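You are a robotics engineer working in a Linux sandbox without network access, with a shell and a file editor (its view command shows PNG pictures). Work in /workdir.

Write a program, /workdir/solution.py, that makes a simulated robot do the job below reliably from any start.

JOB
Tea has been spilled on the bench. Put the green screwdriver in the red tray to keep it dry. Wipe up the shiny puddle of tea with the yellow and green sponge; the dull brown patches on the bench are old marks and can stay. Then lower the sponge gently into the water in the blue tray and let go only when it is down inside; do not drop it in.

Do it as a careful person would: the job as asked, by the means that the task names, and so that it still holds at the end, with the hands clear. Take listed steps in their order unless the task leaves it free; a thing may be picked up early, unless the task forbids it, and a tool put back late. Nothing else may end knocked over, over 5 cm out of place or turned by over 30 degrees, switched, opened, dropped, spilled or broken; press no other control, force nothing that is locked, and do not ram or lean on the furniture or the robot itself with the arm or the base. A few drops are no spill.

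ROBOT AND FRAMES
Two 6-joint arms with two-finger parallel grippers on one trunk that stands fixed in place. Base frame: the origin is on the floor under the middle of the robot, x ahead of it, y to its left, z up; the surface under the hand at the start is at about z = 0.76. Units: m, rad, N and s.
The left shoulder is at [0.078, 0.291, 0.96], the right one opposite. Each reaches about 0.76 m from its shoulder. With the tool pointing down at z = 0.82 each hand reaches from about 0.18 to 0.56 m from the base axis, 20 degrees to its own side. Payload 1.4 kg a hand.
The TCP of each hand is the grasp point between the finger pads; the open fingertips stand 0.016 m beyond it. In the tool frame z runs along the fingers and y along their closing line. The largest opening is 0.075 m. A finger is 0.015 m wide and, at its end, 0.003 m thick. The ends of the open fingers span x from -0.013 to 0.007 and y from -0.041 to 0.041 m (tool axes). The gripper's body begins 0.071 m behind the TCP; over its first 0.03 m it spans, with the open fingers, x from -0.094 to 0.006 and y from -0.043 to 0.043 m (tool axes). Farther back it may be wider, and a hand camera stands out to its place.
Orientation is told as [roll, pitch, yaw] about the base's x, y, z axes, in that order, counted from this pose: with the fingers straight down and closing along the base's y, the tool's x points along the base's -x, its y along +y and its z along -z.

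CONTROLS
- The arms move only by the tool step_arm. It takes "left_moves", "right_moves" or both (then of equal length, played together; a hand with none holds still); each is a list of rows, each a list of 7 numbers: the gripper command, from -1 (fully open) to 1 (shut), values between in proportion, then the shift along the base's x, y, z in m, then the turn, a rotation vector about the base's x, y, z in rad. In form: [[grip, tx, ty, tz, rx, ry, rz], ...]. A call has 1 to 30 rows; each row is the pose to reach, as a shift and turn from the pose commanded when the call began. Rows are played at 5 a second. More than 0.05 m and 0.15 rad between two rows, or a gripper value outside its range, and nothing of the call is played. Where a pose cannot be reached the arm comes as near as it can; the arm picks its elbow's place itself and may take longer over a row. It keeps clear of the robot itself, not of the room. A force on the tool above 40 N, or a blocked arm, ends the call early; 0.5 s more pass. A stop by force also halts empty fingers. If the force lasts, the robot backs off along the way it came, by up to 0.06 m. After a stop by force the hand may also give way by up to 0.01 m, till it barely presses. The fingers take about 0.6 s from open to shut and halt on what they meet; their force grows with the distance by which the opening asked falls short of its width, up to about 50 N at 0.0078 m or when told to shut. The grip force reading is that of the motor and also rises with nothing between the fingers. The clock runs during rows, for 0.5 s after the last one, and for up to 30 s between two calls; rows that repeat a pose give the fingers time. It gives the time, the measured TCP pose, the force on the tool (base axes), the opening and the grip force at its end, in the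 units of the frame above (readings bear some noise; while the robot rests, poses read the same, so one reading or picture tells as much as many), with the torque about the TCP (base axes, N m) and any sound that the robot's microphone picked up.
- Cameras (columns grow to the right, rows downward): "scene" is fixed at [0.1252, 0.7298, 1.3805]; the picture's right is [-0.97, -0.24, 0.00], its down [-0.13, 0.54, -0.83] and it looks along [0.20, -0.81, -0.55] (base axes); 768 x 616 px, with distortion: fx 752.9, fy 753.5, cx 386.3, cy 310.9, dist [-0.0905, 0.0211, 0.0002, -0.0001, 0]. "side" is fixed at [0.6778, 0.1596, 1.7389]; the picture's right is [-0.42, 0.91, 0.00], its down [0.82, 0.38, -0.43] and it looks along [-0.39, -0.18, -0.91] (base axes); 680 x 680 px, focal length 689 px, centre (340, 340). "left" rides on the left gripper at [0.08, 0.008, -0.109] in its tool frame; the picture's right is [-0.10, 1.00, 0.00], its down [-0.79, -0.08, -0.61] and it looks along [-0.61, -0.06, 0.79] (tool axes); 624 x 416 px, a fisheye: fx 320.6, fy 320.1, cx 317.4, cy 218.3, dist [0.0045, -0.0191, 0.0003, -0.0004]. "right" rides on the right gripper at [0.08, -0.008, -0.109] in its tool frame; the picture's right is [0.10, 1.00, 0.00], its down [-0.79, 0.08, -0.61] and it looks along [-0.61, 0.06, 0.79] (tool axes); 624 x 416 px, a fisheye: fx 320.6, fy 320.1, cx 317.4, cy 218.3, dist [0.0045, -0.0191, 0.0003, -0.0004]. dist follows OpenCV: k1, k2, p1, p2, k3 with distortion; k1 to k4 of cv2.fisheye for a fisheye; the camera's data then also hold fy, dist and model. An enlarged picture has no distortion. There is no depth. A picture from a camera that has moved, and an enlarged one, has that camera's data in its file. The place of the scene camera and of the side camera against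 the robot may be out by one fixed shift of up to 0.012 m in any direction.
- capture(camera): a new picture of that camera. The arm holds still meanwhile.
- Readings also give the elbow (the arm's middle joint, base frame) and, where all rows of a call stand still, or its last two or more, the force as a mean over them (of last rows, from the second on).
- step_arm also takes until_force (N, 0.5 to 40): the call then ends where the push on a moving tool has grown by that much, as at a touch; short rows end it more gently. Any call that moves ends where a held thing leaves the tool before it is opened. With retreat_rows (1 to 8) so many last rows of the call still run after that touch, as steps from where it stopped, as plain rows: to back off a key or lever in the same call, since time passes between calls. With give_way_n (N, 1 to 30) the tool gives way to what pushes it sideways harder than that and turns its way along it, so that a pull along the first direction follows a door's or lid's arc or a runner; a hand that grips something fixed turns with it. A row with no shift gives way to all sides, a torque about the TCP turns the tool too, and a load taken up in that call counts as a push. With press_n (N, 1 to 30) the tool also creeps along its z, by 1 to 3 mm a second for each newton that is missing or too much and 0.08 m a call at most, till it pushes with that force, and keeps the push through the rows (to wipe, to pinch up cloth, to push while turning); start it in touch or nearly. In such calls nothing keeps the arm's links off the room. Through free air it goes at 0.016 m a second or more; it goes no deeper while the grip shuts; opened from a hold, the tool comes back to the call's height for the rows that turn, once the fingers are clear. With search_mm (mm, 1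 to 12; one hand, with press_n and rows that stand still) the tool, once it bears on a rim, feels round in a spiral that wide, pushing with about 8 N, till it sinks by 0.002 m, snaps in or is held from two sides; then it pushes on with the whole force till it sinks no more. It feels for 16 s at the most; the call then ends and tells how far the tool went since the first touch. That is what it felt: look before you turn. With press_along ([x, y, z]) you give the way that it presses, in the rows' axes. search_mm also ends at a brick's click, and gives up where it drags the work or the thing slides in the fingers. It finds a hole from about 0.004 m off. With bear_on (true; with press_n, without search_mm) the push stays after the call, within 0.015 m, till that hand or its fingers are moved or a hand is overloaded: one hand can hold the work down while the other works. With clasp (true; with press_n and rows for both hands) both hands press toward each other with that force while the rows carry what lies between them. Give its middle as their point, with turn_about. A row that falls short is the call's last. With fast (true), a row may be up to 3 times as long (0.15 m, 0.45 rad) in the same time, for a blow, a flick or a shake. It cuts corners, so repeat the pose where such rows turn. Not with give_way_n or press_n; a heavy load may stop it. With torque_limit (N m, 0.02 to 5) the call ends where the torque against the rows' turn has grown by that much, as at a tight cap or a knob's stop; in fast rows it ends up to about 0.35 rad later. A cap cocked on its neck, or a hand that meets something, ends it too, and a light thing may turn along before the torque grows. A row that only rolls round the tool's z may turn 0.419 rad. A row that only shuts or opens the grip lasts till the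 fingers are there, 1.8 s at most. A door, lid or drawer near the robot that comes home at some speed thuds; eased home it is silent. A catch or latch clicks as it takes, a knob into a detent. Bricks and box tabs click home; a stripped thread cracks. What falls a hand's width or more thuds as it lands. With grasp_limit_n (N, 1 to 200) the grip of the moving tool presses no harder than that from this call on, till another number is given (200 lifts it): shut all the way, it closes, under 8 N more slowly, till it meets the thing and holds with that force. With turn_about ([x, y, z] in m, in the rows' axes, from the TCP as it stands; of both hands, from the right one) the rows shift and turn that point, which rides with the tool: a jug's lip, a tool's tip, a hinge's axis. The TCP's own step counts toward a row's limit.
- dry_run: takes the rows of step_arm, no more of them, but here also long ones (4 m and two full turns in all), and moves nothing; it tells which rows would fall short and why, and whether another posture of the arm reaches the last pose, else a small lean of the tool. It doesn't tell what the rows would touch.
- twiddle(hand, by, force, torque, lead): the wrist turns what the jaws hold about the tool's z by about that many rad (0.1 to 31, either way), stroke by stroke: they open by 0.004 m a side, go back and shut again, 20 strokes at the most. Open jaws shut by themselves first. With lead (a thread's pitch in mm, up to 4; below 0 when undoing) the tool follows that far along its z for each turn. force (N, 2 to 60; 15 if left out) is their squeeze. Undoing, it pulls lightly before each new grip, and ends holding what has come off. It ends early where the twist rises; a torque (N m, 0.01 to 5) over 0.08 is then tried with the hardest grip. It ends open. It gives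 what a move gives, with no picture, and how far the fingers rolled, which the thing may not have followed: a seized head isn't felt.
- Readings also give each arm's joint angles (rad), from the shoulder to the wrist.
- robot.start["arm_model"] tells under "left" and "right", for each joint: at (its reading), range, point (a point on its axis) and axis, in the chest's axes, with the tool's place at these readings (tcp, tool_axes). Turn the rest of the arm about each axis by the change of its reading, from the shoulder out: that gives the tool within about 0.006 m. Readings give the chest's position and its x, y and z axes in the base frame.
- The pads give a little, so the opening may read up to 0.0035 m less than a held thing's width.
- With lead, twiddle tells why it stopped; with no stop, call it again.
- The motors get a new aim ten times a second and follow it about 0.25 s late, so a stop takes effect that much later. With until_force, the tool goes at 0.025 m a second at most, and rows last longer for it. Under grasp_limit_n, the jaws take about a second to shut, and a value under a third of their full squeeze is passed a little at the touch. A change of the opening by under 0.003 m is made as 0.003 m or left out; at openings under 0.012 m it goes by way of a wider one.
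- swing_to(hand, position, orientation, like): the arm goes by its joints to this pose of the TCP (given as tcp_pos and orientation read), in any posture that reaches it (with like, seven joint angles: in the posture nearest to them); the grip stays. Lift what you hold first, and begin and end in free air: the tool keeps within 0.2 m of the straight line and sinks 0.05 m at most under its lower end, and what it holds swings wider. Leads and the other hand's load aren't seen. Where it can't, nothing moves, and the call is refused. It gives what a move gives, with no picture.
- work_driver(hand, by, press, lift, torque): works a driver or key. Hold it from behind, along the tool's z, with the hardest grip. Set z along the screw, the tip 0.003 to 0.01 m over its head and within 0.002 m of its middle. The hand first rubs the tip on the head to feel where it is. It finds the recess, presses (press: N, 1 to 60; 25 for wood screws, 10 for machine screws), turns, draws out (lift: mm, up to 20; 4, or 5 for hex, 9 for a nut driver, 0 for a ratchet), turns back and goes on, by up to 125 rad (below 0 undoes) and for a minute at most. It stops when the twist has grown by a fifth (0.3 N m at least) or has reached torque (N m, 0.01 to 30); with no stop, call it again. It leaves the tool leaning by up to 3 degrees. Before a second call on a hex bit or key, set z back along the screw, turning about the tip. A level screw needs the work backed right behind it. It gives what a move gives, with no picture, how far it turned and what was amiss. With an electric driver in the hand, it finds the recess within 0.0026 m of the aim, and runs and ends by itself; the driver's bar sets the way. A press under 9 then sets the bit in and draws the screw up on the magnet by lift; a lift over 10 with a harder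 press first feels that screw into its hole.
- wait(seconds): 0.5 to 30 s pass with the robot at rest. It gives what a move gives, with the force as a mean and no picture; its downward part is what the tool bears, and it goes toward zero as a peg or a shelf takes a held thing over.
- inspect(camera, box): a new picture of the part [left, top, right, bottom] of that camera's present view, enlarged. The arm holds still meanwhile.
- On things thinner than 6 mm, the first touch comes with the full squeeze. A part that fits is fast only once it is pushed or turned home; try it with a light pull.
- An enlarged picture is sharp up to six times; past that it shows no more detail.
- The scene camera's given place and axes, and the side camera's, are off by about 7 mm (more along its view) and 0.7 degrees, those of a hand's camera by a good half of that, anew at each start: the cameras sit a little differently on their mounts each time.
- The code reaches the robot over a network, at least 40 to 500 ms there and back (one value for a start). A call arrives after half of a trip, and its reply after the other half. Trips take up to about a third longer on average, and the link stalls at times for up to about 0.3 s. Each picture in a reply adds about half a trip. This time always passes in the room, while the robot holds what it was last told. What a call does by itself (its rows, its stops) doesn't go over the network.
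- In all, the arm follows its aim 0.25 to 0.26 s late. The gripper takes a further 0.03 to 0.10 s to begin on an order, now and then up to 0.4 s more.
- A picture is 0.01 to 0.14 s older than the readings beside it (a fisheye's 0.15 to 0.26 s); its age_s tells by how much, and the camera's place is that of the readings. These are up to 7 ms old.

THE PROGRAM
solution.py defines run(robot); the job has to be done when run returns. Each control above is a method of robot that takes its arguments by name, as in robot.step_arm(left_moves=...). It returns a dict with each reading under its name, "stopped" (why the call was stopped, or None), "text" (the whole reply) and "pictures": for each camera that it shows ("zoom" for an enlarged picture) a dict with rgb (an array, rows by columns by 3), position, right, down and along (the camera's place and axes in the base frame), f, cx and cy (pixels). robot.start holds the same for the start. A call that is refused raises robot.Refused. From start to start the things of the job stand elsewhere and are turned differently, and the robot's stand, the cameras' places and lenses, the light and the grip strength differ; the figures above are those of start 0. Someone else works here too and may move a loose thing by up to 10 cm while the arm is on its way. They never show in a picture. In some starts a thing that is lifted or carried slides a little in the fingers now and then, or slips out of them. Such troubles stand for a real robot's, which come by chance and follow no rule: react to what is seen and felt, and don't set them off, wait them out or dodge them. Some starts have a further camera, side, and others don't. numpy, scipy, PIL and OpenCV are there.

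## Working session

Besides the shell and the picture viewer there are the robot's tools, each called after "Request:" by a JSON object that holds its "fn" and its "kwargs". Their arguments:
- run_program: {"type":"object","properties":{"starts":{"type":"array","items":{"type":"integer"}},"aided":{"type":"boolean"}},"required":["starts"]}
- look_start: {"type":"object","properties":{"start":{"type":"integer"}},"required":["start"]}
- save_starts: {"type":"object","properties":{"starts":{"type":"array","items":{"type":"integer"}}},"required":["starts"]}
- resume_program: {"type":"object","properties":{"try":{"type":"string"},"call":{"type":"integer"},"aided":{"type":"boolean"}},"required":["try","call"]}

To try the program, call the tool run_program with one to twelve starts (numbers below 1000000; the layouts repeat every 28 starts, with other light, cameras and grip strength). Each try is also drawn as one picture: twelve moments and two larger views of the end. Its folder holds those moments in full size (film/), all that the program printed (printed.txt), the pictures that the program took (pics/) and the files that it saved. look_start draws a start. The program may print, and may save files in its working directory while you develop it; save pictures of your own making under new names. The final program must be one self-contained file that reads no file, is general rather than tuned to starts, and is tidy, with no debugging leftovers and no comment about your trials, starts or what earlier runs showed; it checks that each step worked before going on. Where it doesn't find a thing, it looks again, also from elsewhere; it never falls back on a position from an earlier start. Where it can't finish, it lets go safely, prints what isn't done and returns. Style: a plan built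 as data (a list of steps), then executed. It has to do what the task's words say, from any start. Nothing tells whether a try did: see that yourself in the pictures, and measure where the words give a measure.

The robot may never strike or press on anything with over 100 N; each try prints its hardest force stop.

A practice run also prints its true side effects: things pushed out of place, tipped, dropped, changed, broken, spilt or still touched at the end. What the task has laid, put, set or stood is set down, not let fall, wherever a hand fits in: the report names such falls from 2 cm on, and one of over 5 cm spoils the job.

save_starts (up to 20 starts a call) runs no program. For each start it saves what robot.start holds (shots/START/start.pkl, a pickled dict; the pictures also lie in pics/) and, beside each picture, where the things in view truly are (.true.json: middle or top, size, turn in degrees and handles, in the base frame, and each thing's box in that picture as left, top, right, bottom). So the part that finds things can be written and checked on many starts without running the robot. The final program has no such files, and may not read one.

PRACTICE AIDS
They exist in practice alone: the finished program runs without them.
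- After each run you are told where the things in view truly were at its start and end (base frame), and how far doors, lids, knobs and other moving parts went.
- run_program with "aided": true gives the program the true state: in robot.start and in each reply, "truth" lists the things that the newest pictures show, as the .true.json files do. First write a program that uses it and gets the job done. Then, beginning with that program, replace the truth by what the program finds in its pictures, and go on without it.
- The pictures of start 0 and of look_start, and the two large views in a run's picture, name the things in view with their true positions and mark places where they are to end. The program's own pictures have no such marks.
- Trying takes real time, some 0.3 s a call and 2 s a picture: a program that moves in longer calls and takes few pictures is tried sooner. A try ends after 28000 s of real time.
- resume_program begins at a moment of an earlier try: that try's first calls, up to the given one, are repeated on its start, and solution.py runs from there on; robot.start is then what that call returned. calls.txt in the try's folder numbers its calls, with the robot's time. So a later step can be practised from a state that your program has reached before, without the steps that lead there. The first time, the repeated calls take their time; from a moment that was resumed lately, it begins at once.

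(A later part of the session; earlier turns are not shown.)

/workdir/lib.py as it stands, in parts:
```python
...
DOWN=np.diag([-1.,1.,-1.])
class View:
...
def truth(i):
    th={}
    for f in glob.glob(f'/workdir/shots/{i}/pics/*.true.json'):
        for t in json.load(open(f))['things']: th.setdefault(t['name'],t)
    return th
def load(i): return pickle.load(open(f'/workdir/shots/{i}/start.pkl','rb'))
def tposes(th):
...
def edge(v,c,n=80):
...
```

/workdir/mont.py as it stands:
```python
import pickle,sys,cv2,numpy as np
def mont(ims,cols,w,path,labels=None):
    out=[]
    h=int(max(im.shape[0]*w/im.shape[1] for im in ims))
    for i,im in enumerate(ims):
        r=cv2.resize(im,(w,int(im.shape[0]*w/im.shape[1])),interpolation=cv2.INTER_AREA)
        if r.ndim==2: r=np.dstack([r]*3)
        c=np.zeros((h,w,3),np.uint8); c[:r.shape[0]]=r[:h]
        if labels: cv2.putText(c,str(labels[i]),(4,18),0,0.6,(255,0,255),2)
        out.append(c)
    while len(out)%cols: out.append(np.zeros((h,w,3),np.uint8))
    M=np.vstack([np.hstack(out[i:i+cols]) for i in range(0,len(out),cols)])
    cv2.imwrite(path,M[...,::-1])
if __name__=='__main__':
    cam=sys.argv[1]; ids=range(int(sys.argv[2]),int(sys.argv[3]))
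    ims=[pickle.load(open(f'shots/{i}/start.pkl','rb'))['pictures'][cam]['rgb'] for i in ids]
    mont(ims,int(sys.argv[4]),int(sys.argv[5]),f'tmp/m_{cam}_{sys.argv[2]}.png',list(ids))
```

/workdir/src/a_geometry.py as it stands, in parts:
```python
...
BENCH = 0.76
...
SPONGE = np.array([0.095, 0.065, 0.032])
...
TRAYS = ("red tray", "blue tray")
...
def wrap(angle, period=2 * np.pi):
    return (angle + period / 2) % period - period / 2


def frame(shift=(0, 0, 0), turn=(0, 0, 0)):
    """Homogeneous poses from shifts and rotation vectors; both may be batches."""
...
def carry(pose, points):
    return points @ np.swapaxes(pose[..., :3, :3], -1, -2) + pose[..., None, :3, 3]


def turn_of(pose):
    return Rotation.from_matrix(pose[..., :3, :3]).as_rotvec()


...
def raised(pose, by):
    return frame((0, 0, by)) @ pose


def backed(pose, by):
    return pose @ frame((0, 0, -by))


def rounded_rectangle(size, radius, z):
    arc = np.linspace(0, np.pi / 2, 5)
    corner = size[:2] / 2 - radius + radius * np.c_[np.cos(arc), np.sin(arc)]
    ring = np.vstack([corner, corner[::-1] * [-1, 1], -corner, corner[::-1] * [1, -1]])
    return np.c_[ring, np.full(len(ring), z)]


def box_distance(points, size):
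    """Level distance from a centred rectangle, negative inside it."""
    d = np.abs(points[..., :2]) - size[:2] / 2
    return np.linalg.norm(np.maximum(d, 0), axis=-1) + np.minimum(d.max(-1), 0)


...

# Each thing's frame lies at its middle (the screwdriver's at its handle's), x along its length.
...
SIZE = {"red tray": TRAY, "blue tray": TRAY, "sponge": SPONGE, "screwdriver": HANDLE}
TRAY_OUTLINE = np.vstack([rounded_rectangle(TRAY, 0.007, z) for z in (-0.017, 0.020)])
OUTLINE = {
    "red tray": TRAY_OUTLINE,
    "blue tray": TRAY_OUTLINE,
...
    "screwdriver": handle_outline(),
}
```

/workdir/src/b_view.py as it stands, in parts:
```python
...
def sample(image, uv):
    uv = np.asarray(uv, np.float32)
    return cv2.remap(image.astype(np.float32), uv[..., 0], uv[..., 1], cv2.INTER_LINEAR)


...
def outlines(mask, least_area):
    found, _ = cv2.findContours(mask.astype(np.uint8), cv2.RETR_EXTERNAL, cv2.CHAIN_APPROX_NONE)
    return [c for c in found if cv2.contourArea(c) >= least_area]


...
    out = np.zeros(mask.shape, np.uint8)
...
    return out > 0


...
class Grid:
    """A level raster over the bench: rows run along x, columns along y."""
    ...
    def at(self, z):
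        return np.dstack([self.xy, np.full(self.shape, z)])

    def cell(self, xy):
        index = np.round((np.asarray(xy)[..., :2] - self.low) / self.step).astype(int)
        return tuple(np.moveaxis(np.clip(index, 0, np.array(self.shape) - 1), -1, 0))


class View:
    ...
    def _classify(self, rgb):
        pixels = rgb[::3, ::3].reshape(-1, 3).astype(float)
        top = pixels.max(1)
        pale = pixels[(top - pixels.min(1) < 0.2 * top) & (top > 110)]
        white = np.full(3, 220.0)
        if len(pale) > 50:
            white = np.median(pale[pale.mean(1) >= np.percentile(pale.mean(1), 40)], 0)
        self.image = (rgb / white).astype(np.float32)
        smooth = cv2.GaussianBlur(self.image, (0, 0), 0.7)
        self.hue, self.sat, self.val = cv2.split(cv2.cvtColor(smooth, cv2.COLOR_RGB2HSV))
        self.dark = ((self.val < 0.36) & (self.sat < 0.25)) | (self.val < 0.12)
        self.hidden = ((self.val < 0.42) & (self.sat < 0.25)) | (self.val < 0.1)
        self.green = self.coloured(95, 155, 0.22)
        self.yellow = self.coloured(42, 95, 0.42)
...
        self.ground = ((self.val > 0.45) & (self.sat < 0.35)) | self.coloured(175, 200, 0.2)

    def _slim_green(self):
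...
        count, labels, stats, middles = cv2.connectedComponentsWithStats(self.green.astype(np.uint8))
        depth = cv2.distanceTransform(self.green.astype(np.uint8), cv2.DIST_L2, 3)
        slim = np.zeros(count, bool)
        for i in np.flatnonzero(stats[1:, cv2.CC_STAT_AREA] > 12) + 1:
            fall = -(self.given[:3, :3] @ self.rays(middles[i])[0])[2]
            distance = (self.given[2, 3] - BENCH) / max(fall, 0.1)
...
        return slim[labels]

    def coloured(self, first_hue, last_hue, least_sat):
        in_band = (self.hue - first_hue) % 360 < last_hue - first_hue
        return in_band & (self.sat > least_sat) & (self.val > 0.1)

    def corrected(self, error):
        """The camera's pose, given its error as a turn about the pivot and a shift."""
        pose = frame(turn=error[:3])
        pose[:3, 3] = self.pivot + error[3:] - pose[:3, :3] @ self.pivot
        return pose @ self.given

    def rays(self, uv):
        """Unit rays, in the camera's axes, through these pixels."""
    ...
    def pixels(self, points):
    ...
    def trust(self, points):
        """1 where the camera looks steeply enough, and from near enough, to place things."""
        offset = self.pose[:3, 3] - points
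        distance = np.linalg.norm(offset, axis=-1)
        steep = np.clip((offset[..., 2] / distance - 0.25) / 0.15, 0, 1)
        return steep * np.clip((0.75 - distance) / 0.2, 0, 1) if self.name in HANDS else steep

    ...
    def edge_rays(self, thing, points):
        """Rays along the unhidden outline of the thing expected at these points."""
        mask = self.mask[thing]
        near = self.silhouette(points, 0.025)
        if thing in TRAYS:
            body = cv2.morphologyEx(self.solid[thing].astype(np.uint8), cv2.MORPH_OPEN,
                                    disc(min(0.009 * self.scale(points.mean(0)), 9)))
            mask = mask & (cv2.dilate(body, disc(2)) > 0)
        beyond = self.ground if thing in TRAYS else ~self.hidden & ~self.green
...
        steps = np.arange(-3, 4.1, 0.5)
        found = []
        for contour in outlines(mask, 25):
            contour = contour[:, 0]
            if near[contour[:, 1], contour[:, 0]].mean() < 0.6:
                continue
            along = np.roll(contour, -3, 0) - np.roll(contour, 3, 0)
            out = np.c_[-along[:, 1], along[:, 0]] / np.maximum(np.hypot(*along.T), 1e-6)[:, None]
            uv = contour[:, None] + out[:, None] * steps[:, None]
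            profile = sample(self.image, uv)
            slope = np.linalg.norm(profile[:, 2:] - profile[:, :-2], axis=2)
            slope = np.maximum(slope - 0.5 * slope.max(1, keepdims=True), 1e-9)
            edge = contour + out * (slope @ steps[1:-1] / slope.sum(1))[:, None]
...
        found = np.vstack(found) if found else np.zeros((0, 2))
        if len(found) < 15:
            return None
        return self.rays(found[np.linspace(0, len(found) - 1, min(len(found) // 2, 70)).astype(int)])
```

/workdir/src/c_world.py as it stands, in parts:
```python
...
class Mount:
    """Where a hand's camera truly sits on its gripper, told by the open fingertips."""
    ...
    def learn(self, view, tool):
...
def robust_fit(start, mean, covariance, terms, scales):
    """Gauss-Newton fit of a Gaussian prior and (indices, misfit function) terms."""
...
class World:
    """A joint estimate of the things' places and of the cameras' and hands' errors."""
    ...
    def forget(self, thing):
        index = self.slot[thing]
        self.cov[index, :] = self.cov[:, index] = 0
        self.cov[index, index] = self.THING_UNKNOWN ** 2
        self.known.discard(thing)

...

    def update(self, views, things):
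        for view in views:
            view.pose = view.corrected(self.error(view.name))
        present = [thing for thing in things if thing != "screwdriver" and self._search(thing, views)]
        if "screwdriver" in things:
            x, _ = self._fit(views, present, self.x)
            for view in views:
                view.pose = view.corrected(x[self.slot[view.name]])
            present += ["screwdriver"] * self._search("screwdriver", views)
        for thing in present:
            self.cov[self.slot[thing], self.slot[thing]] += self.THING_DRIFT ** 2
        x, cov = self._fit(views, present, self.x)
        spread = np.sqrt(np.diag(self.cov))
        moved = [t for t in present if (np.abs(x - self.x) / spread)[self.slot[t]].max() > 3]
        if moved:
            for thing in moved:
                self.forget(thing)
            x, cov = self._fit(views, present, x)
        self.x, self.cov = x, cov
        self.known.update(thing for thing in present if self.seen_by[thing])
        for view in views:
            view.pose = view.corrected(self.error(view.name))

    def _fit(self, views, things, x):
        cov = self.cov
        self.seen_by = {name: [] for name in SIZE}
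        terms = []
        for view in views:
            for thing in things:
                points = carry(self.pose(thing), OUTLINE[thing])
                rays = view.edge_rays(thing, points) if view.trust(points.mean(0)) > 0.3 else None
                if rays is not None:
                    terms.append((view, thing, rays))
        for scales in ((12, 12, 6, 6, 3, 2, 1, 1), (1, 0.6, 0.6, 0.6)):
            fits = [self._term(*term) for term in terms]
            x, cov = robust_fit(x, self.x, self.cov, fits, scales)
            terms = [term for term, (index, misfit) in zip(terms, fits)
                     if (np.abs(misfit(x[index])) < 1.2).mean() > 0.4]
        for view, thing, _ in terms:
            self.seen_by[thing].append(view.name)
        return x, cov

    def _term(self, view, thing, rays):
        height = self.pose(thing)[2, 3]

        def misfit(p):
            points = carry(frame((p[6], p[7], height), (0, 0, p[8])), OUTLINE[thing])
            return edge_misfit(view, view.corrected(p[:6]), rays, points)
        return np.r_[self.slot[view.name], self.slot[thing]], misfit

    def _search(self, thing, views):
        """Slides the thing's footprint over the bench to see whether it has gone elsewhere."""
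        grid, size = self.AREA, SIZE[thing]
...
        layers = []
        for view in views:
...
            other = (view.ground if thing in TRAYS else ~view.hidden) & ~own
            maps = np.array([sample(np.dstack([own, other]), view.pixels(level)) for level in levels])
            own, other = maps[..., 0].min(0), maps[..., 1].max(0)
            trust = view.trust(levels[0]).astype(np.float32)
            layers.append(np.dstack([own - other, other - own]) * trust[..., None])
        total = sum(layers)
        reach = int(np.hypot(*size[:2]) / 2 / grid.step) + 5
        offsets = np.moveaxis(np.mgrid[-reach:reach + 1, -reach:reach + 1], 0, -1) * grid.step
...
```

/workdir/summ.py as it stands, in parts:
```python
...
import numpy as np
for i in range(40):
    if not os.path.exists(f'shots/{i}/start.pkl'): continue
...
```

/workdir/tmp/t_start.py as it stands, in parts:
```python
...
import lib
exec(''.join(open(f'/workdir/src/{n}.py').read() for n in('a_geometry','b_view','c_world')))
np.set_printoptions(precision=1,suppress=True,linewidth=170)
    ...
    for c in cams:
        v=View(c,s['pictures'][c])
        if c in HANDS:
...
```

```bash
cd /workdir; python3 - <<'E'
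p='src/a_geometry.py'; s=open(p).read()
old=s[s.index('    "sponge": np.vstack([rounded'):s.index('    "screwdriver": handle_outline')]
s=s.replace(old,'    "sponge": np.vstack([rounded_rectangle(SPONGE, 0.008, z) for z in (0.0105, 0.016)]),\n')
s=s.replace("x along its length.\n","x along its length.\n# OUTLINE holds the coloured part that is fitted: of the sponge, its green pad.\n")
open(p,'w').write(s)
p='src/b_view.py'; s=open(p).read()
s=s.replace('''def filled(mask):
    out = np.zeros(mask.shape, np.uint8)
    cv2.drawContours(out, outlines(mask, 4), -1, 1, -1)
    return out > 0
''','''def filled(mask, convex=False):
    out = np.zeros(mask.shape, np.uint8)
    for contour in outlines(mask, 4):
        cv2.fillPoly(out, [cv2.convexHull(contour) if convex else contour], 1)
    return out > 0
''')
s=s.replace('''        self.green = self.coloured(95, 155, 0.22)
        self.yellow = self.coloured(42, 95, 0.42)
        self.mask = {"red tray": self.coloured(-12, 12, 0.35), "blue tray": self.coloured(204, 235, 0.25),
                     "sponge": self.green | self.yellow, "screwdriver": self._slim_green()}
''','''        self.green = self.coloured(95, 155, 0.22)
        self.yellow = self.coloured(42, 95, 0.42)
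        self.mask = {"red tray": self.coloured(-12, 12, 0.33), "blue tray": self.coloured(204, 235, 0.23),
                     "sponge": self.green, "screwdriver": self._slim_green()}
        self.solid = {thing: filled(mask, thing == "blue tray") for thing, mask in self.mask.items()}
''')
old=s[s.index('    def _slim_green'):s.index('    def coloured(self')]
s=s.replace(old,'''    def _slim_green(self):
        """The green patches that are too slim to be the sponge."""
        count, labels, stats, middles = cv2.connectedComponentsWithStats(self.green.astype(np.uint8))
        depth = cv2.distanceTransform(self.green.astype(np.uint8), cv2.DIST_L2, 3)
        slim = np.zeros(count, bool)
        for i in np.flatnonzero(stats[1:, cv2.CC_STAT_AREA] > 12) + 1:
            fall = -(self.given[:3, :3] @ self.rays(middles[i])[0])[2]
            distance = (self.given[2, 3] - BENCH) / max(fall, 0.1)
            slim[i] = depth[labels == i].max() * distance / self.focal[0] < 0.014
        return slim[labels]

''')
s=s.replace('cv2.morphologyEx(filled(mask).astype(np.uint8), cv2.MORPH_OPEN,','cv2.morphologyEx(self.solid[thing].astype(np.uint8), cv2.MORPH_OPEN,')
s=s.replace('~self.hidden & ~self.mask["sponge"]','~self.hidden & ~self.green')
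s=s.replace('''            found.append(edge[sample(beyond, uv[:, -2:]).min(1) > 0.5])
''','''            outward = ((contour - middle) * out).sum(1) > 0
            found.append(edge[outward & (sample(beyond, uv[:, -2:]).min(1) > 0.5)])
''')
s=s.replace('''        steps = np.arange(-3, 4.1, 0.5)
''','''        middle = self.pixels(points.mean(0))
        steps = np.arange(-3, 4.1, 0.5)
''')
s=s.replace('outward = ((contour - middle) * out).sum(1) > 0','outward = ((contour - middle) * out).sum(1) > 0 if thing in TRAYS else True')
open(p,'w').write(s)
p='src/c_world.py'; s=open(p).read()
s=s.replace("own = filled(view.mask[thing])","own = view.solid[thing]")
s=s.replace('''            if thing == "sponge":
                own *= sample(view.green, view.pixels(levels[-1]))
''','')
s=s.replace('''        levels = [grid.at(BENCH + z) for z in np.unique(OUTLINE[thing][:, 2])[[0, -1]] + size[2] / 2]
        if thing == "screwdriver":
            levels = [grid.at(BENCH + size[2] / 2)]
''','''        heights = np.unique(OUTLINE[thing][:, 2]) if thing != "screwdriver" else [0.0]
        levels = [grid.at(BENCH + size[2] / 2 + z) for z in heights]
''')
open(p,'w').write(s)
E
sed -i 's/for i in range(40):/for i in range(80):/; s/.max()>11 or/.max()>float(sys.argv[2]) or/' tmp/t_start.py; (python3 tmp/t_start.py scene,left,right 11 > tmp/o1.txt &  python3 tmp/t_start.py scene 28 > tmp/o2.txt; wait); cat tmp/o1.txt tmp/o2.txt
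```

```text
2 [-1.2 -1.   0.6] [ 0.2 -0.2  0.1] [-1.6 -0.8  0.2] [-3.9 -3.1  2.1] [3, 2, 2, 3] [True, False] 1.1
10 [3.  3.2 0.3] [-31.9  -2.9 -89. ] [-0.3  4.9 -0. ] [ 0.9  2.4 -1.6] [3, 1, 3, 3] [True, True] 1.1
60 [ 0.3  2.  -0.9] [ 4.1  3.7 -1.3] [ 2.9  6.3 -0.8] [-5.2  6.5 -4.1] [3, 3, 3, 3] [True, True] 1.1
70 [1.1 3.5 0.2] [-0.5  4.8  0.1] [-2.4  4.5 -0.3] [-2.9  2.2 -0.4] [3, 3, 3, 3] [True, False] 1.1
[ 1.8  1.4  0.1  1.3  2.9 -1.  -0.   2.8  0.1  0.1 -0.1  0.1]
[2.1 2.6 0.4 4.3 2.7 9.9 2.2 2.7 0.4 3.  3.6 1.2]
1.182992696762085
75 [-30.6 -14.9  -0.4] [-30.4 -14.2   0.1] [-33.4 -12.8  -0.1] [-37.5 -16.6   2.6] [1, 1, 1, 1] [] 0.7
[-2.6 -0.3  0.2 -3.   1.   0.2 -4.4  0.7  0.2 -4.9 -2.1  0.1]
[8.5 8.2 0.4 8.8 8.3 0.5 9.1 9.  0.5 9.3 9.6 1.6]
0.7478122711181641
```

```bash
cd /workdir; python3 - <<'E'
p='src/c_world.py'; s=open(p).read()
old=s[s.index('    def update(self, views, things):'):s.index('    def _term(self')]
new='''    def update(self, views, things):
        """Takes in new pictures; a thing that is no longer where it was is found anew."""
        self._aim(views, self.x)
        present = [thing for thing in things if thing != "screwdriver" and self._search(thing, views)]
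        for thing in present:
            if thing not in self.known:
                self._settle_turn(thing, views, present)
        if "screwdriver" in things:
            self._aim(views, self._fit(views, present, self.x)[0])
            present += ["screwdriver"] * self._search("screwdriver", views)
        for thing in present:
            self.cov[self.slot[thing], self.slot[thing]] += self.THING_DRIFT ** 2
        x, cov, support = self._fit(views, present, self.x)
        surprise = np.abs(x - self.x) / np.sqrt(np.diag(self.cov))
        moved = [thing for thing in present if surprise[self.slot[thing]].max() > 3]
        for thing in moved:
            self.forget(thing)
        if moved:
            x, cov, support = self._fit(views, present, x)
        self.x, self.cov = x, cov
        self.seen_by = {thing: [name for name, seen in support if seen == thing] for thing in SIZE}
        self.known.update(thing for thing in present if self.seen_by[thing])
        self._aim(views, self.x)

    def _aim(self, views, x):
        for view in views:
            view.pose = view.corrected(x[self.slot[view.name]])

    def _settle_turn(self, thing, views, present):
        """Keeps whichever of a rectangle's two quarter turns more of its edges agree with."""
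        yaw = self.slot[thing][2]
        counts = []
        for _ in range(2):
            support = self._fit(views, present, self.x)[2]
            counts.append(sum(count for (_, seen), count in support.items() if seen == thing))
            self.x[yaw] += np.pi / 2
        self.x[yaw] += np.pi / 2 * np.argmax(counts) - np.pi

    def _fit(self, views, things, x):
        """The fitted state, its covariance and the edge points that agree, by camera and thing."""
        terms = {}
        for view in views:
            for thing in things:
                points = carry(self.pose(thing), OUTLINE[thing])
                rays = view.edge_rays(thing, points) if view.trust(points.mean(0)) > 0.3 else None
                if rays is not None:
                    terms[view.name, thing] = self._term(view, thing, rays)
        for scales in ((12, 12, 6, 6, 3, 2, 1, 1), (1, 0.6, 0.6, 0.6)):
            x, cov = robust_fit(x, self.x, self.cov, terms.values(), scales)
            agree = {key: np.abs(misfit(x[index])) < 1.2 for key, (index, misfit) in terms.items()}
            terms = {key: term for key, term in terms.items() if agree[key].mean() > 0.4}
        return x, cov, {key: agree[key].sum() for key in terms}

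    def find_shaft(self, view):
        """Turns the screwdriver's frame toward the shaft: the handle has its neck at that end."""
        strip = Grid((-0.09, -0.012), (0.0903, 0.0123), 0.0005)
        uv = view.pixels(carry(self.pose("screwdriver"), strip.at(0.0)))
        along, across = strip.xy[:, 0, 0], np.abs(strip.xy[0, :, 1])
        width = sample(view.solid["screwdriver"], uv).sum(1) * strip.step
        shade = cv2.blur(sample(view.val, uv), (1, 15))
        ridge = np.abs(shade - cv2.medianBlur(np.clip(shade * 200, 0, 255).astype(np.uint8), 15) / 200)
        evidence = 0.0
        for end in (1, -1):
            neck, belly, beyond = ((end * along > a) & (end * along < b)
                                   for a, b in ((0.019, 0.026), (0.003, 0.010), (0.036, 0.08)))
            line = np.median(ridge[beyond][:, across < 0.005].max(1))
            evidence += end * ((width[belly].mean() - width[neck].mean()) / 0.003 + min(line / 0.08, 1.5))
        if evidence < 0:
            self.x[self.slot["screwdriver"][2]] += np.pi
        return abs(evidence)

'''
s=s.replace(old,new); open(p,'w').write(s)
E
cat > src/d_arm.py <<'E'


# ------------------------------------------------------------------ arms

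class Chain:
    """One arm's kinematics, for judging many poses at once."""

    def __init__(self, model, chest):
        limits = np.array(model["range"], float)
        self.used = np.flatnonzero(limits[:, 1] > limits[:, 0])
        self.limits = limits[self.used]
        self.rest = np.array(model["at"], float)[self.used]
        self.points = carry(chest, np.array(model["point"], float)[self.used])
        self.axes = np.array(model["axis"], float)[self.used] @ chest[:3, :3].T
        self.tool = chest @ frame(model["tcp"], Rotation.from_matrix(np.transpose(model["tool_axes"])).as_rotvec())

    def forward(self, joints):
        """The tool's poses, and each joint's axis and place, for rows of joint angles."""
        pose = np.tile(np.eye(4), (len(joints), 1, 1))
        axes, places = [], []
        for axis, point, angle in zip(self.axes, self.points, (joints - self.rest).T):
            axes.append(pose[:, :3, :3] @ axis)
            places.append(pose[:, :3, :3] @ point + pose[:, :3, 3])
            turn = frame(turn=angle[:, None] * axis)
            turn[:, :3, 3] = point - turn[:, :3, :3] @ point
            pose = pose @ turn
        return pose @ self.tool, np.stack(axes, 1), np.stack(places, 1)

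    def solve(self, poses):
        """Joint angles for the poses, and their room to the nearest limit (negative: out of reach)."""
        joints = np.tile(self.rest, (len(poses), 1))
        for _ in range(18):
            now, axes, places = self.forward(joints)
            miss = np.c_[poses[:, :3, 3] - now[:, :3, 3], 0.2 * turn_of(poses @ np.linalg.inv(now))]
            slope = np.concatenate([np.cross(axes, now[:, None, :3, 3] - places), 0.2 * axes], 2)
            step = np.linalg.solve(slope @ np.swapaxes(slope, 1, 2) + 1e-4 * np.eye(6), slope @ miss[..., None])[..., 0]
            step /= np.maximum(np.abs(step).max(1, keepdims=True) / 0.5, 1)
            joints = np.clip(joints + step, *self.limits.T)
        room = np.minimum(joints - self.limits[:, 0], self.limits[:, 1] - joints).min(1)
        miss = np.linalg.norm(miss, axis=1)
        return joints, np.where(miss < 0.001, room, -miss)


def hand_points(opening):
    """Points on the fingers, the gripper's body and its camera, in the tool frame."""
    points = []
    for z in np.r_[0.016, np.arange(0.005, -0.076, -0.01)]:
        back = np.interp(-z, [-0.016, 0, 0.02, 0.04, 0.06], [-0.008, -0.018, -0.03, -0.05, -0.094])
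        outer = opening / 2 + np.interp(-z, [-0.016, 0, 0.02, 0.058], [0.003, 0.005, 0.009, 0.022])
        points += [(x, y, z) for x in np.linspace(back, 0.008, 2 + int(-back / 0.025)) for y in (-outer, outer)]
    points += [(x, y, z) for x in np.linspace(-0.094, 0.006, 5) for y in (-0.045, 0, 0.045) for z in (-0.065, -0.1)]
    points += [(x, y, z) for x in (-0.085, 0.0) for y in (-0.04, 0.04) for z in (-0.16, -0.22)]
    points += [(x, y, -0.113) for x in np.linspace(0.015, 0.075, 4) for y in (-0.014, 0.014)]
    points += [(x, y, z) for x, z in ((0.076, -0.125), (0.093, -0.107), (0.11, -0.125)) for y in (-0.02, 0.02)]
    return np.array(points)


class Arm:
    """Moves one hand.  Poses given to it are true poses; it allows for the hand's error."""

    def __init__(self, robot, hand, world):
        self.robot, self.hand, self.world = robot, hand, world
        chest = frame(robot.start["chest position"],
                      Rotation.from_matrix(np.transpose(robot.start["chest axes"])).as_rotvec())
        self.chain = Chain(robot.start["arm_model"][hand], chest)
        self.mount = Mount()
        self.grip = -1.0
        self.load = None
        self.hold = np.eye(4)
        self.note(robot.start)
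        self.joints_at_look = self.joints

    def note(self, reply):
        turn = Rotation.from_euler("xyz", reply[self.hand + "_orientation"]).as_rotvec()
        self.reading = frame(reply[self.hand + "_tcp_pos"], turn) @ DOWN
        self.joints = np.array(reply[self.hand + "_joint angles"], float)[self.chain.used]
        self.width = reply[self.hand + "_width"]
        self.force = np.array(reply[self.hand + "_contact_force"], float)

    @property
    def pose(self):
        error = self.world.error(self.hand)
        pose = frame(turn=error[:3]) @ self.reading
        pose[:3, 3] = self.reading[:3, 3] + error[3:]
        return pose

    def as_read(self, poses):
        error = self.world.error(self.hand)
        read = frame(turn=-error[:3]) @ poses
        read[..., :3, 3] = poses[..., :3, 3] - error[3:]
        return read

    def room(self, poses):
        return self.chain.solve(self.as_read(np.asarray(poses)))[1]

    def balls(self):
        """Balls (x, y, z, radius) that cover the arm's links."""
        places = self.chain.forward(self.joints[None])[2][0]
        corners = np.vstack([places[0] - [0, 0, 0.06], places[1:], carry(self.reading, np.array([[-0.044, 0, -0.1]]))])
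        centres = np.vstack([np.linspace(a, b, 8) for a, b in zip(corners, corners[1:])])
        return np.c_[centres, np.full(len(centres), 0.06)]

    def _swing(self, pose):
        """Splits an orientation into a yaw, counted on from the arm's own direction, and a tilt."""
        x, y, z, w = Rotation.from_matrix((pose @ DOWN)[:3, :3]).as_quat()
        bearing = np.arctan2(*(pose[:3, 3] - self.chain.points[0])[1::-1])
        yaw = bearing + wrap(2 * np.arctan2(z, w) - bearing)
        return np.r_[pose[:3, 3], yaw, turn_of(frame(turn=(0, 0, -yaw)) @ pose @ DOWN)]

    def path(self, goals, pace, start=None):
        """Poses, a row apart, through the goals; it eases in and out and keeps a held thing level."""
        stations = [self._swing(pose) for pose in [self.pose if start is None else start, *goals]]
        legs = np.diff(stations, axis=0)
        lengths = np.maximum(np.linalg.norm(legs[:, :3], axis=1) / pace, np.linalg.norm(legs[:, 3:], axis=1) / 0.125)
        marks = np.r_[0, np.cumsum(lengths + 1e-6)]
        count = int(np.ceil(marks[-1])) + 1
        speeds = np.minimum(np.minimum(np.arange(1, count + 1), np.arange(count, 0, -1)) / 2, 1)
        at = np.cumsum(speeds) / speeds.sum() * marks[-1]
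        states = np.array([np.interp(at, marks, column) for column in np.transpose(stations)]).T
        return frame(states[:, :3], states[:, 3:4] * [0, 0, 1]) @ frame(turn=states[:, 4:]) @ DOWN

    def _rows(self, poses, origin):
        shifts, turns = poses[:, :3, 3] - origin[:3, 3], turn_of(poses @ np.linalg.inv(origin))
        return {self.hand + "_moves": np.c_[np.full(len(poses), self.grip), shifts, turns].tolist()}

    def can_follow(self, goals):
        """Whether the robot itself expects to get through these poses."""
        poses = self.as_read(self.path(goals, 0.05))
        poses = poses[np.unique(np.linspace(0, len(poses) - 1, 30).astype(int))]
        try:
            reply = self.robot.dry_run(**self._rows(poses, self.reading))
        except self.robot.Refused:
            return False
        return not any("fall short" in key and value for key, value in reply.items())

    def play(self, poses, **options):
        """Plays the poses as rows and tells why they ended early, if they did."""
        poses, origin = self.as_read(np.asarray(poses)), self.reading
        count = int(np.ceil(len(poses) / 22))
        for part in np.array_split(poses, count):
            reply = self.robot.step_arm(**self._rows(part, origin), **options)
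            self.note(reply)
            origin = part[-1]
            if reply["stopped"]:
                return reply["stopped"]
        return None

    def move(self, *goals, pace=0.04, **options):
        poses = self.path(goals, pace)
        return self.play(np.concatenate([poses, poses[-1:]]), **options)

    def open_to(self, width):
        self.grip = float(np.clip(1 - 2 * width / FULL_OPENING, -1, 1))

    def work_fingers(self, rows=3, **options):
        return self.play([self.pose] * rows, **options)

    def miss(self, goal):
        return np.linalg.norm(self.pose[:3, 3] - goal[:3, 3])
E
cat > tmp/a.py <<'E'
import sys,time; sys.path.insert(0,'/workdir')
import lib,pickle
from mont import mont
exec(''.join(open(f'/workdir/src/{n}.py').read() for n in('a_geometry','b_view','c_world')))
ims=[]
g=Grid((-0.2,0.0),(0.3,0.55),0.001)
for z in (0.83,0.86):
  for i,c in((1,'side'),(7,'side'),(11,'scene')):
    s=lib.load(i); v=View(c,s['pictures'][c]); im=(sample(v.image,v.pixels(g.at(z))).clip(0,1)**0.5*255).astype(np.uint8)
    for x in np.arange(-0.2,0.3,0.1): r=g.cell([x,0])[0]; im[r]=(255,255,0); cv2.putText(im,f'{x:.1f}',(2,int(r)+14),0,0.5,(255,0,255),1)
    for y in np.arange(0,0.55,0.1): im[:,g.cell([0,y])[1]]=(255,255,0)
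    ims.append(im)
mont(ims,6,300,'tmp/a.png')
E
python3 tmp/a.py;  python3 tmp/t_start.py scene,left,right 11
```

```text
2 [-1.2 -1.   0.6] [ 0.2 -0.2  0.1] [-1.6 -0.8  0.2] [-3.9 -3.1  2.1] [3, 2, 2, 3] [True, False] 1.8
60 [ 0.3  2.  -0.9] [ 4.1  3.7 -1.3] [ 2.9  6.3 -0.8] [-5.2  6.5 -4.1] [3, 3, 3, 3] [True, True] 2.1
70 [1.1 3.5 0.2] [-0.5  4.8  0.1] [-2.4  4.5 -0.3] [-2.9  2.2 -0.4] [3, 3, 3, 3] [True, False] 2.4
[ 1.8  1.4  0.1  1.7  2.9  0.2 -0.   2.8  0.1  0.1 -0.1  0.1]
[2.1 2.6 0.4 2.1 2.7 0.4 2.2 2.7 0.4 3.  3.6 1.2]
2.0623838901519775
```

View /workdir/tmp/a.png

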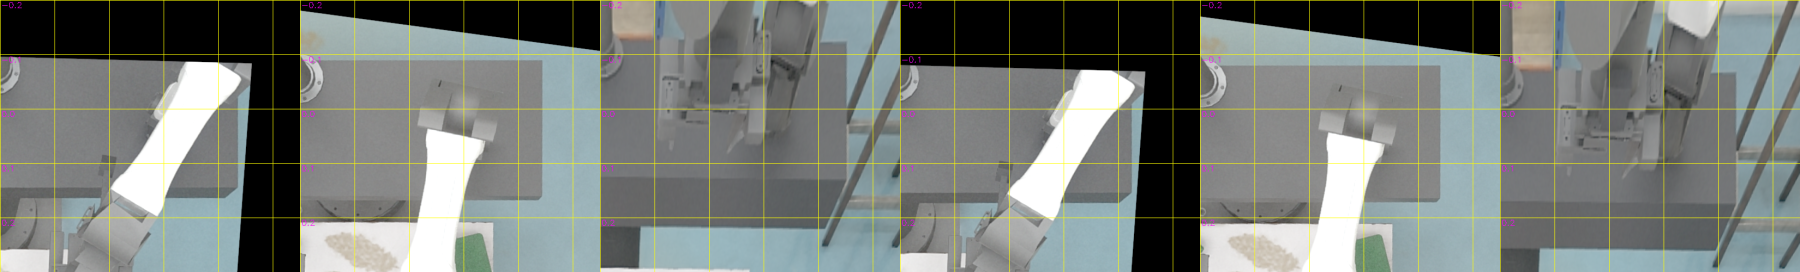

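```bash
cd /workdir; cat > src/e_plan.py <<'E'


# ------------------------------------------------------------------ choosing poses

BEAM = (frame((0.03, 0, 0.80)), np.array([0.25, 0.90, 0.10]))
CLUTTER_HEIGHT = 0.03
TIP_GAP = {"screwdriver": 0.0025, "sponge": 0.009}
GRASP_OPENING = {"screwdriver": 0.036, "sponge": FULL_OPENING}
RELEASE_OPENING = {"screwdriver": 0.030, "sponge": FULL_OPENING}
BODY = {
    "screwdriver": np.vstack([rounded_rectangle(HANDLE, 0.004, -0.008)[::3],
                              [(x, 0, -0.002) for x in HANDLE[0] / 2 + np.array([0.5, 1]) * SHAFT]]),
    "sponge": np.vstack([rounded_rectangle(SPONGE, 0.008, -0.016)[::2],
                         [(0, y, -0.016) for y in (-SPONGE[1] / 2, SPONGE[1] / 2)]]),
}


def grid_of(*axes):
    return np.stack(np.meshgrid(*axes, indexing="ij"), -1).reshape(-1, len(axes))


def clearance(world, points, ignore=()):
    """Least distance of each set of points from the trays' walls, the loose things and the robot's beam."""
    solids = [(*BEAM, False)] + [(world.pose(t), SIZE[t], t in TRAYS) for t in world.known if t not in ignore]
    least = np.full(points.shape[:-2], 1.0)
    for pose, size, hollow in solids:
        local = carry(np.linalg.inv(pose), points)
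        level = box_distance(local, size)
        if hollow:
            level = np.maximum(level, -level - TRAY_WALL)
        above = local[..., 2] - size[2] / 2
        least = np.minimum(least, np.hypot(np.maximum(level, 0), np.maximum(above, 0)).min(-1))
    return least


def hand_clearance(world, tools, opening, thing):
    """As clearance, for the hand; all but the fingers must also pass over the bench's clutter."""
    local = hand_points(opening)
    points = carry(tools, local)
    over_clutter = points[..., local[:, 2] < -0.06, 2].min(-1) - BENCH - CLUTTER_HEIGHT
    return np.minimum(clearance(world, points, [thing]), over_clutter)


def grasp_of(thing, flip, lean):
    """The tool's pose in the thing's frame, with the fingers closing across its width."""
    height = TIP_GAP[thing] - SIZE[thing][2] / 2 + FINGER_REACH * np.cos(lean) + 0.007 * np.sin(lean)
    along = 0.003 if thing == "screwdriver" else 0.0
    return (frame((along, 0, height), (0, 0, flip)) @ frame((-0.012 * np.sin(lean), 0, 0), (0, -lean, 0)) @ DOWN)


def best_reachable(arm, tools, costs, spare=0.02):
    """Index and cost of the cheapest pose that the arm reaches, there and a little above."""
    wrists = carry(tools, np.array([[-0.044, 0.0, -0.2]]))[:, 0]
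    near = np.linalg.norm(wrists - arm.chain.points[1], axis=1) < 0.545
    order = [i for i in np.argsort(costs) if near[i] and np.isfinite(costs[i])]
    best = (None, np.inf)
    for first in range(0, min(len(order), 1500), 250):
        batch = np.array(order[first:first + 250])
        if costs[batch[0]] > best[1]:
            break
        room = arm.room(tools[batch])
        batch, room = batch[room > spare], room[room > spare]
        if len(batch):
            room = np.minimum(room, arm.room(raised(tools[batch], 0.06)))
            total = np.where(room > spare, costs[batch] + 8 * np.maximum(0.25 - room, 0), np.inf)
            best = min(best, (batch[total.argmin()], total.min()), key=lambda choice: choice[1])
    return best


def choose_laying(world, arm, thing, tray, grasp):
    """The tool's pose for laying the thing well inside the tray, and how awkward it is."""
    places = grid_of(np.arange(-0.06, 0.061, 0.01), np.arange(-0.045, 0.046, 0.015), np.arange(24) * np.pi / 12)
    middles = np.c_[places[:, :2], np.full(len(places), TRAY_FLOOR + (SIZE[thing][2] - TRAY[2]) / 2)]
    flat = frame(middles, places[:, 2:] * [0, 0, 1])
    inside = -box_distance(carry(flat, BODY[thing]), TRAY).max(-1) - TRAY_WALL
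    flat, inside = world.pose(tray) @ flat[inside > 0.010], inside[inside > 0.010]
    if thing == "screwdriver":
        tilts = [((angle, 0, 0), 1.5 * abs(angle) + 2 * angle ** 2) for angle in np.radians(np.arange(-48, 49, 8))]
    else:
        sense = -np.sign(grasp[1, 1])
        tilts = [((0, sense * angle, 0), 15 * angle) for angle in np.radians([0, 5, 10, 16])]
    tools, costs = [], []
    for turn, penalty in tilts:
        poses = flat @ frame(turn=turn) @ grasp
        keep = np.linalg.norm(carry(poses, np.array([[-0.044, 0.0, -0.2]]))[:, 0] - arm.chain.points[1], axis=1) < 0.545
        free = np.minimum(inside[keep], hand_clearance(world, poses[keep], RELEASE_OPENING[thing], thing))
        tools.append(poses[keep])
        costs.append(np.where(free > 0.008, penalty + 120 * np.maximum(0.028 - free, 0) - 5 * inside[keep], np.inf))
    tools, costs = np.concatenate(tools), np.concatenate(costs)
    index, cost = best_reachable(arm, tools, costs)
    return (None if index is None else tools[index]), cost


def choose_grasp(world, arms, thing, tray, extra_cost=lambda arm, grasp: 0.0):
    """The hand and the grasp with which the thing can best be both taken and laid in its tray."""
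    leans = np.radians([0, 20] if thing == "screwdriver" else [0, 10, 18, 25, 31, 36])
    options = []
    for arm in arms:
        for flip, lean in grid_of([0, np.pi], leans):
            grasp = grasp_of(thing, flip, lean)
            tool = world.pose(thing) @ grasp
            ways = np.array([backed(tool, by) for by in (0, 0.04, 0.09)])
            room = arm.room(ways).min()
            free = hand_clearance(world, ways, GRASP_OPENING[thing], thing).min()
            if room > 0.05 and free > 0.004:
                span = np.linalg.norm(tool[:2, 3] - arm.chain.points[0, :2])
                cost = 8 * max(0.25 - room, 0) + 100 * max(0.02 - free, 0) + 2 * lean + 4 * span
                options.append((cost, arm, grasp, ways))
    best = (np.inf, None, None)
    for cost, arm, grasp, ways in sorted(options, key=lambda option: option[0]):
        if cost < best[0]:
            cost += choose_laying(world, arm, thing, tray, grasp)[1]
        if cost < best[0]:
            cost += extra_cost(arm, grasp)
        if cost < best[0] and arm.can_follow([raised(ways[2], 0.03), *ways[::-1]]):
            best = (cost, arm, grasp)
    return best[1:]
E
cat > tmp/t_plan.py <<'E'
import sys,time; sys.path.insert(0,'/workdir')
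import lib
exec(''.join(open(f'/workdir/src/{n}.py').read() for n in('a_geometry','b_view','c_world','d_arm','e_plan')))
np.set_printoptions(precision=2,suppress=True,linewidth=170)
class R:
    Refused=KeyError
    def dry_run(s,**k): return {}
for i in range(28):
    s=lib.load(i); T=lib.tposes(lib.truth(i)); w=World(); r=R(); r.start=s
    T['driver'][:2]-=0.0315*np.array([np.cos(T['driver'][2]),np.sin(T['driver'][2])])
    for a,b in(('red tray','red'),('blue tray','blue'),('sponge','sponge'),('screwdriver','driver')): w.x[w.slot[a]]=T[b]; w.known.add(a)
    arms=[Arm(r,h,w) for h in HANDS]; out=f'{i:2d} '
    for thing,tray in(('screwdriver','red tray'),('sponge','blue tray')):
        t=time.time(); arm,g=choose_grasp(w,arms,thing,tray); t=time.time()-t
        if arm is None: out+=' NONE '; continue
        tool,c=choose_laying(w,arm,thing,tray,g); ob=tool@np.linalg.inv(g); loc=np.linalg.inv(w.pose(tray))@ob
        ins=-box_distance(carry(loc,BODY[thing]),TRAY).max()-TRAY_WALL
        out+=f'| {arm.hand:5s} glean {np.degrees(np.arccos(-g[2,2])):3.0f} j7 {arm.chain.solve((w.pose(thing)@g)[None])[0][0,5]:5.2f} tilt {np.degrees(np.arccos(min(1,ob[2,2]))):3.0f} ins {ins*1000:3.0f} free {hand_clearance(w,tool,RELEASE_OPENING[thing],thing)*1000:3.0f} room {arm.room(tool[None])[0]:.2f} c {c:.1f} {t:.1f}s '
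    print(out)
E
python3 tmp/t_plan.py
```

```text
 0 | right glean  20 j7 -0.97 tilt  24 ins  33 free  25 room 0.67 c 1.2 0.2s | left  glean   0 j7  1.01 tilt   0 ins  36 free  24 room 0.49 c 0.3 0.4s 
 1 | right glean  20 j7 -1.25 tilt  16 ins  33 free  31 room 0.82 c 0.4 0.4s | left  glean  18 j7 -1.24 tilt   0 ins  27 free  23 room 0.65 c 0.4 0.5s 
 2 | right glean  20 j7  0.52 tilt  16 ins  33 free  31 room 0.62 c 0.4 0.2s | left  glean  36 j7 -0.62 tilt   5 ins  18 free  18 room 0.66 c 2.6 0.2s 
 3 | right glean   0 j7 -0.59 tilt  16 ins  18 free  15 room 0.30 c 2.0 0.3s | left  glean  25 j7 -0.49 tilt   0 ins  36 free  23 room 0.62 c 0.5 0.5s 
 4 | right glean  20 j7  1.01 tilt  24 ins  33 free  19 room 0.63 c 1.9 0.2s | left  glean  25 j7 -1.37 tilt   0 ins  26 free  23 room 0.77 c 0.5 0.5s 
 5 | left  glean   0 j7 -1.00 tilt   8 ins  25 free  28 room 0.48 c 0.5 0.4s | left  glean   0 j7 -0.74 tilt   0 ins  36 free  24 room 0.33 c 0.3 0.2s 
 6 | right glean   0 j7  1.60 tilt  16 ins  17 free  22 room 0.25 c 1.8 0.3s | left  glean  18 j7  0.29 tilt   0 ins  36 free  23 room 0.70 c 0.4 0.4s 
 7 | left  glean  20 j7 -0.95 tilt   0 ins  33 free  38 room 0.87 c -0.2 0.3s | left  glean   0 j7  0.17 tilt   0 ins  27 free  24 room 0.42 c 0.6 0.3s 
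 8 | right glean  20 j7 -0.85 tilt   0 ins  33 free  38 room 0.62 c -0.2 0.3s | left  glean   0 j7 -1.50 tilt   0 ins  36 free  24 room 0.66 c 0.3 0.3s 
 9 | right glean  20 j7 -1.50 tilt  24 ins  33 free  19 room 0.62 c 1.9 0.2s | left  glean  36 j7  0.89 tilt   0 ins  26 free  21 room 0.60 c 0.7 0.2s 
10 | right glean  20 j7  1.62 tilt  16 ins  33 free  31 room 0.85 c 0.4 0.4s | left  glean  25 j7  0.99 tilt   0 ins  21 free  37 room 0.66 c 0.7 0.4s 
11 | right glean   0 j7 -0.52 tilt   8 ins  17 free  19 room 0.36 c 1.5 0.2s | left  glean  18 j7 -0.48 tilt   0 ins  27 free  23 room 0.49 c 0.5 0.5s 
12 | right glean   0 j7  1.61 tilt  16 ins  24 free  26 room 0.53 c 1.1 0.4s | left  glean   0 j7 -1.00 tilt   0 ins  26 free  24 room 0.43 c 0.5 0.3s 
13 | right glean  20 j7 -1.12 tilt  24 ins  33 free  19 room 0.63 c 1.9 0.2s | left  glean  25 j7  0.20 tilt   0 ins  36 free  23 room 0.85 c 0.5 0.5s 
14 | right glean   0 j7  0.85 tilt  16 ins  17 free  22 room 0.24 c 1.9 0.3s | left  glean   0 j7 -1.73 tilt   0 ins  21 free  33 room 0.28 c 0.7 0.5s 
15 | right glean   0 j7 -0.08 tilt  16 ins  18 free  18 room 0.28 c 1.8 0.2s | left  glean   0 j7 -1.47 tilt   0 ins  36 free  24 room 0.42 c 0.3 0.3s 
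16 | right glean   0 j7  0.88 tilt  16 ins  22 free  19 room 0.25 c 1.6 0.1s | left  glean   0 j7 -0.51 tilt   0 ins  36 free  24 room 0.75 c 0.3 0.2s 
17 | right glean  20 j7 -0.53 tilt  16 ins  32 free  29 room 0.88 c 0.4 0.3s | left  glean   0 j7 -0.18 tilt   0 ins  36 free  24 room 0.64 c 0.3 0.2s 
18 | right glean   0 j7 -0.30 tilt  16 ins  17 free  22 room 0.25 c 1.8 0.2s | left  glean  31 j7  0.55 tilt   0 ins  21 free  36 room 0.79 c 0.7 0.4s 
19 | right glean   0 j7  0.91 tilt   8 ins  32 free  28 room 0.56 c 0.1 0.2s | left  glean   0 j7 -1.33 tilt   0 ins  36 free  24 room 0.27 c 0.3 0.3s 
20 | right glean  20 j7 -1.40 tilt  16 ins  33 free  31 room 0.82 c 0.4 0.3s | left  glean  31 j7 -0.45 tilt   0 ins  21 free  40 room 0.88 c 0.7 0.4s 
21 | right glean   0 j7 -0.36 tilt  16 ins  26 free  19 room 0.56 c 1.5 0.2s | left  glean   0 j7  0.05 tilt   0 ins  27 free  24 room 0.25 c 0.5 0.4s 
22 | right glean   0 j7  0.38 tilt  16 ins  18 free  15 room 0.43 c 2.0 0.3s | left  glean  18 j7  0.93 tilt   0 ins  36 free  23 room 0.71 c 0.4 0.5s 
23 | left  glean   0 j7  1.92 tilt  32 ins  16 free   8 room 0.09 c 5.1 0.1s | left  glean  25 j7  0.76 tilt   0 ins  27 free  23 room 0.67 c 0.5 0.5s 
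24 | right glean  20 j7 -1.54 tilt   0 ins  33 free  38 room 0.67 c -0.2 0.4s | left  glean  10 j7  1.18 tilt   0 ins  26 free  24 room 0.52 c 0.4 0.5s 
25 | right glean   0 j7  0.50 tilt  16 ins  18 free  15 room 0.23 c 2.2 0.2s | left  glean   0 j7 -0.44 tilt   0 ins  37 free  24 room 0.52 c 0.3 0.3s 
26 | right glean  20 j7  1.20 tilt   0 ins  33 free  38 room 0.70 c -0.2 0.4s | left  glean  25 j7  0.47 tilt   0 ins  36 free  23 room 0.78 c 0.5 0.6s 
27 | right glean  20 j7  1.58 tilt  16 ins  33 free  31 room 0.85 c 0.4 0.4s | left  glean   0 j7  0.50 tilt   0 ins  21 free  29 room 0.45 c 0.7 0.5s 
```

```bash
cd /workdir; sed -i 's/np.radians(\[0, 20\] if thing/np.radians([0, 18, 32] if thing/' src/e_plan.py; cat > tmp/a.py <<'E'
import sys,time; sys.path.insert(0,'/workdir')
import lib,pickle
from mont import mont
exec(''.join(open(f'/workdir/src/{n}.py').read() for n in('a_geometry','b_view','c_world')))
np.set_printoptions(precision=3,suppress=True,linewidth=170)
import os
if not os.path.exists('tmp/startviews.pkl'):
    out=[]
    for i in range(80):
        s=lib.load(i); w=World(); vs=[]
        for c in s['pictures']:
            v=View(c,s['pictures'][c])
            if c in HANDS:
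                tool=frame(s[c+'_tcp_pos'],Rotation.from_euler('xyz',s[c+'_orientation']).as_rotvec())@DOWN
                m=Mount(); m.learn(v,tool); v.given[:3,3]+=tool[:3,:3]@m.shift; v.pivot=tool[:3,3]
            vs.append(v)
        w.update(vs,list(SIZE)); out.append((w.x,{v.name:v.pose for v in vs}))
    pickle.dump(out,open('tmp/startviews.pkl','wb'))
P=pickle.load(open('tmp/startviews.pkl','rb')); rows=[]
for i in range(80):
    s=lib.load(i); c0=np.array(lib.truth(i)['output lead']['centre'][:2])
    for c in s['pictures']:
        v=View(c,s['pictures'][c]); v.pose=P[i][1][c]; r=[]
        for off in((-0.028,0.197),(-0.10,0.265)):
            g=Grid(c0+off-[0.014,0.02],c0+off+[0.014,0.02],0.002); uv=v.pixels(g.at(BENCH))
            if sample(v.hidden|v.green,uv).mean()>0.02 or v.trust(g.at(BENCH)).min()<0.5 or sample(np.ones_like(v.val),uv).min()<1: r+=[np.nan]*4; continue
            h,sa,va=[sample(a,uv) for a in(v.hue,v.sat,v.val)]
            r+=[np.median(h),np.median(sa),np.median(va),np.median(np.abs(sa-cv2.blur(sa,(5,5))))/np.median(sa)]
        rows.append([i,list(s['pictures']).index(c),(s['pictures'][c]['rgb'].min(2)>=250).mean()]+r)
rows=np.array(rows); print('puddle h s v rough | stain h s v rough'); print(np.nanpercentile(rows[:,3:],[0,2,10,50,90,98,100],axis=0))
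bad=(rows[:,3]<36.5)|(rows[:,3]>46)|(rows[:,4]<0.22)|(rows[:,7]>37.5)
print(rows[bad])
E
python3 tmp/a.py
```

```text
puddle h s v rough | stain h s v rough
[[ 34.896   0.004   0.688   0.004  28.219   0.001   0.302   0.005]
 [ 36.888   0.013   0.707   0.004  30.423   0.073   0.477   0.008]
 [ 39.687   0.281   0.725   0.005  33.66    0.123   0.637   0.027]
 [ 41.039   0.324   0.799   0.008  35.904   0.183   0.705   0.041]
 [ 41.943   0.36    0.897   0.013  37.367   0.221   0.82    0.053]
 [ 60.426   0.37    1.032   0.271 190.617   0.302   0.946   0.061]
 [226.229   0.396   1.073   0.841 215.892   0.519   1.176   0.433]]
[[  2.      0.      0.002  35.827   0.009   0.942   0.403  37.225   0.519   0.717   0.005]
 [  2.      1.      0.    197.629   0.016   1.051   0.098 189.388   0.267   0.327   0.016]
 [  2.      3.      0.001  36.642   0.012   0.956   0.222 182.122   0.213   0.51    0.01 ]
 [  4.      0.      0.        nan     nan     nan     nan 190.49    0.298   0.488   0.01 ]
 [  4.      1.      0.    226.229   0.01    1.054   0.292     nan     nan     nan     nan]
 [ 12.      3.      0.001  42.133   0.205   1.036   0.024  35.633   0.134   0.792   0.032]
 [ 13.      3.      0.161  35.917   0.349   0.788   0.004  28.611   0.218   0.758   0.033]
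 [ 18.      2.      0.019  41.877   0.287   0.88    0.01   37.928   0.146   0.774   0.037]
 [ 21.      3.      0.03   35.973   0.356   0.769   0.004 215.892   0.084   1.09    0.032]
 [ 24.      1.      0.23   42.518   0.322   0.844   0.007  39.809   0.179   0.745   0.045]
 [ 24.      3.      0.     42.032   0.312   0.754   0.009  37.8     0.176   0.665   0.055]
 [ 26.      0.      0.     41.799   0.368   0.77    0.005  38.079   0.213   0.692   0.03 ]
 [ 30.      0.      0.012     nan     nan     nan     nan 190.247   0.301   0.488   0.008]
 [ 30.      1.      0.    189.256   0.013   1.042   0.368     nan     nan     nan     nan]
 [ 30.      2.      0.        nan     nan     nan     nan 193.739   0.37    0.312   0.006]
 [ 30.      3.      0.004     nan     nan     nan     nan 188.69    0.27    0.483   0.005]
 [ 32.      0.      0.032  41.67    0.35    0.73    0.007  37.543   0.203   0.675   0.035]
 [ 36.      1.      0.     41.809   0.324   0.781   0.012  37.624   0.078   0.897   0.048]
 [ 38.      0.      0.418  60.154   0.008   1.      0.141 124.347   0.001   1.      0.433]
 [ 43.      1.      0.375  43.541   0.307   0.935   0.006  38.851   0.184   0.763   0.061]
 [ 44.      3.      0.     40.021   0.332   0.706   0.007  41.751   0.031   0.937   0.123]
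 [ 45.      3.      0.003  41.194   0.331   0.794   0.011 195.197   0.122   1.176   0.07 ]
 [ 46.      2.      0.     42.085   0.302   0.844   0.01   38.292   0.18    0.716   0.048]
 [ 52.      1.      0.007  34.896   0.396   0.842   0.006  29.806   0.266   0.721   0.036]
 [ 57.      2.      0.     41.975   0.283   0.884   0.008  37.981   0.144   0.731   0.039]
 [ 58.      0.      0.001  62.869   0.014   0.973   0.268 190.915   0.304   0.512   0.008]
 [ 58.      1.      0.    138.506   0.004   1.032   0.841     nan     nan     nan     nan]
 [ 58.      2.      0.046     nan     nan     nan     nan 192.594   0.383   0.302   0.007]
 [ 58.      3.      0.217     nan     nan     nan     nan 180.372   0.207   0.463   0.017]
 [ 59.      0.      0.199  43.22    0.324   0.736   0.005  39.168   0.162   0.65    0.024]
 [ 68.      1.      0.     41.693   0.321   0.818   0.007  38.174   0.11    0.809   0.039]
 [ 68.      2.      0.124  41.658   0.293   0.834   0.009  38.181   0.188   0.688   0.049]
 [ 69.      0.      0.024  41.233   0.013   0.913   0.523  41.71    0.417   0.338   0.007]
 [ 69.      1.      0.    167.525   0.014   1.055   0.35      nan     nan     nan     nan]
 [ 69.      2.      0.        nan     nan     nan     nan 192.654   0.375   0.313   0.008]
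 [ 71.      2.      0.033  34.919   0.324   0.913   0.008  28.834   0.217   0.731   0.041]
 [ 77.      3.      0.     42.78    0.138   1.073   0.048  35.42    0.118   0.806   0.026]]
```

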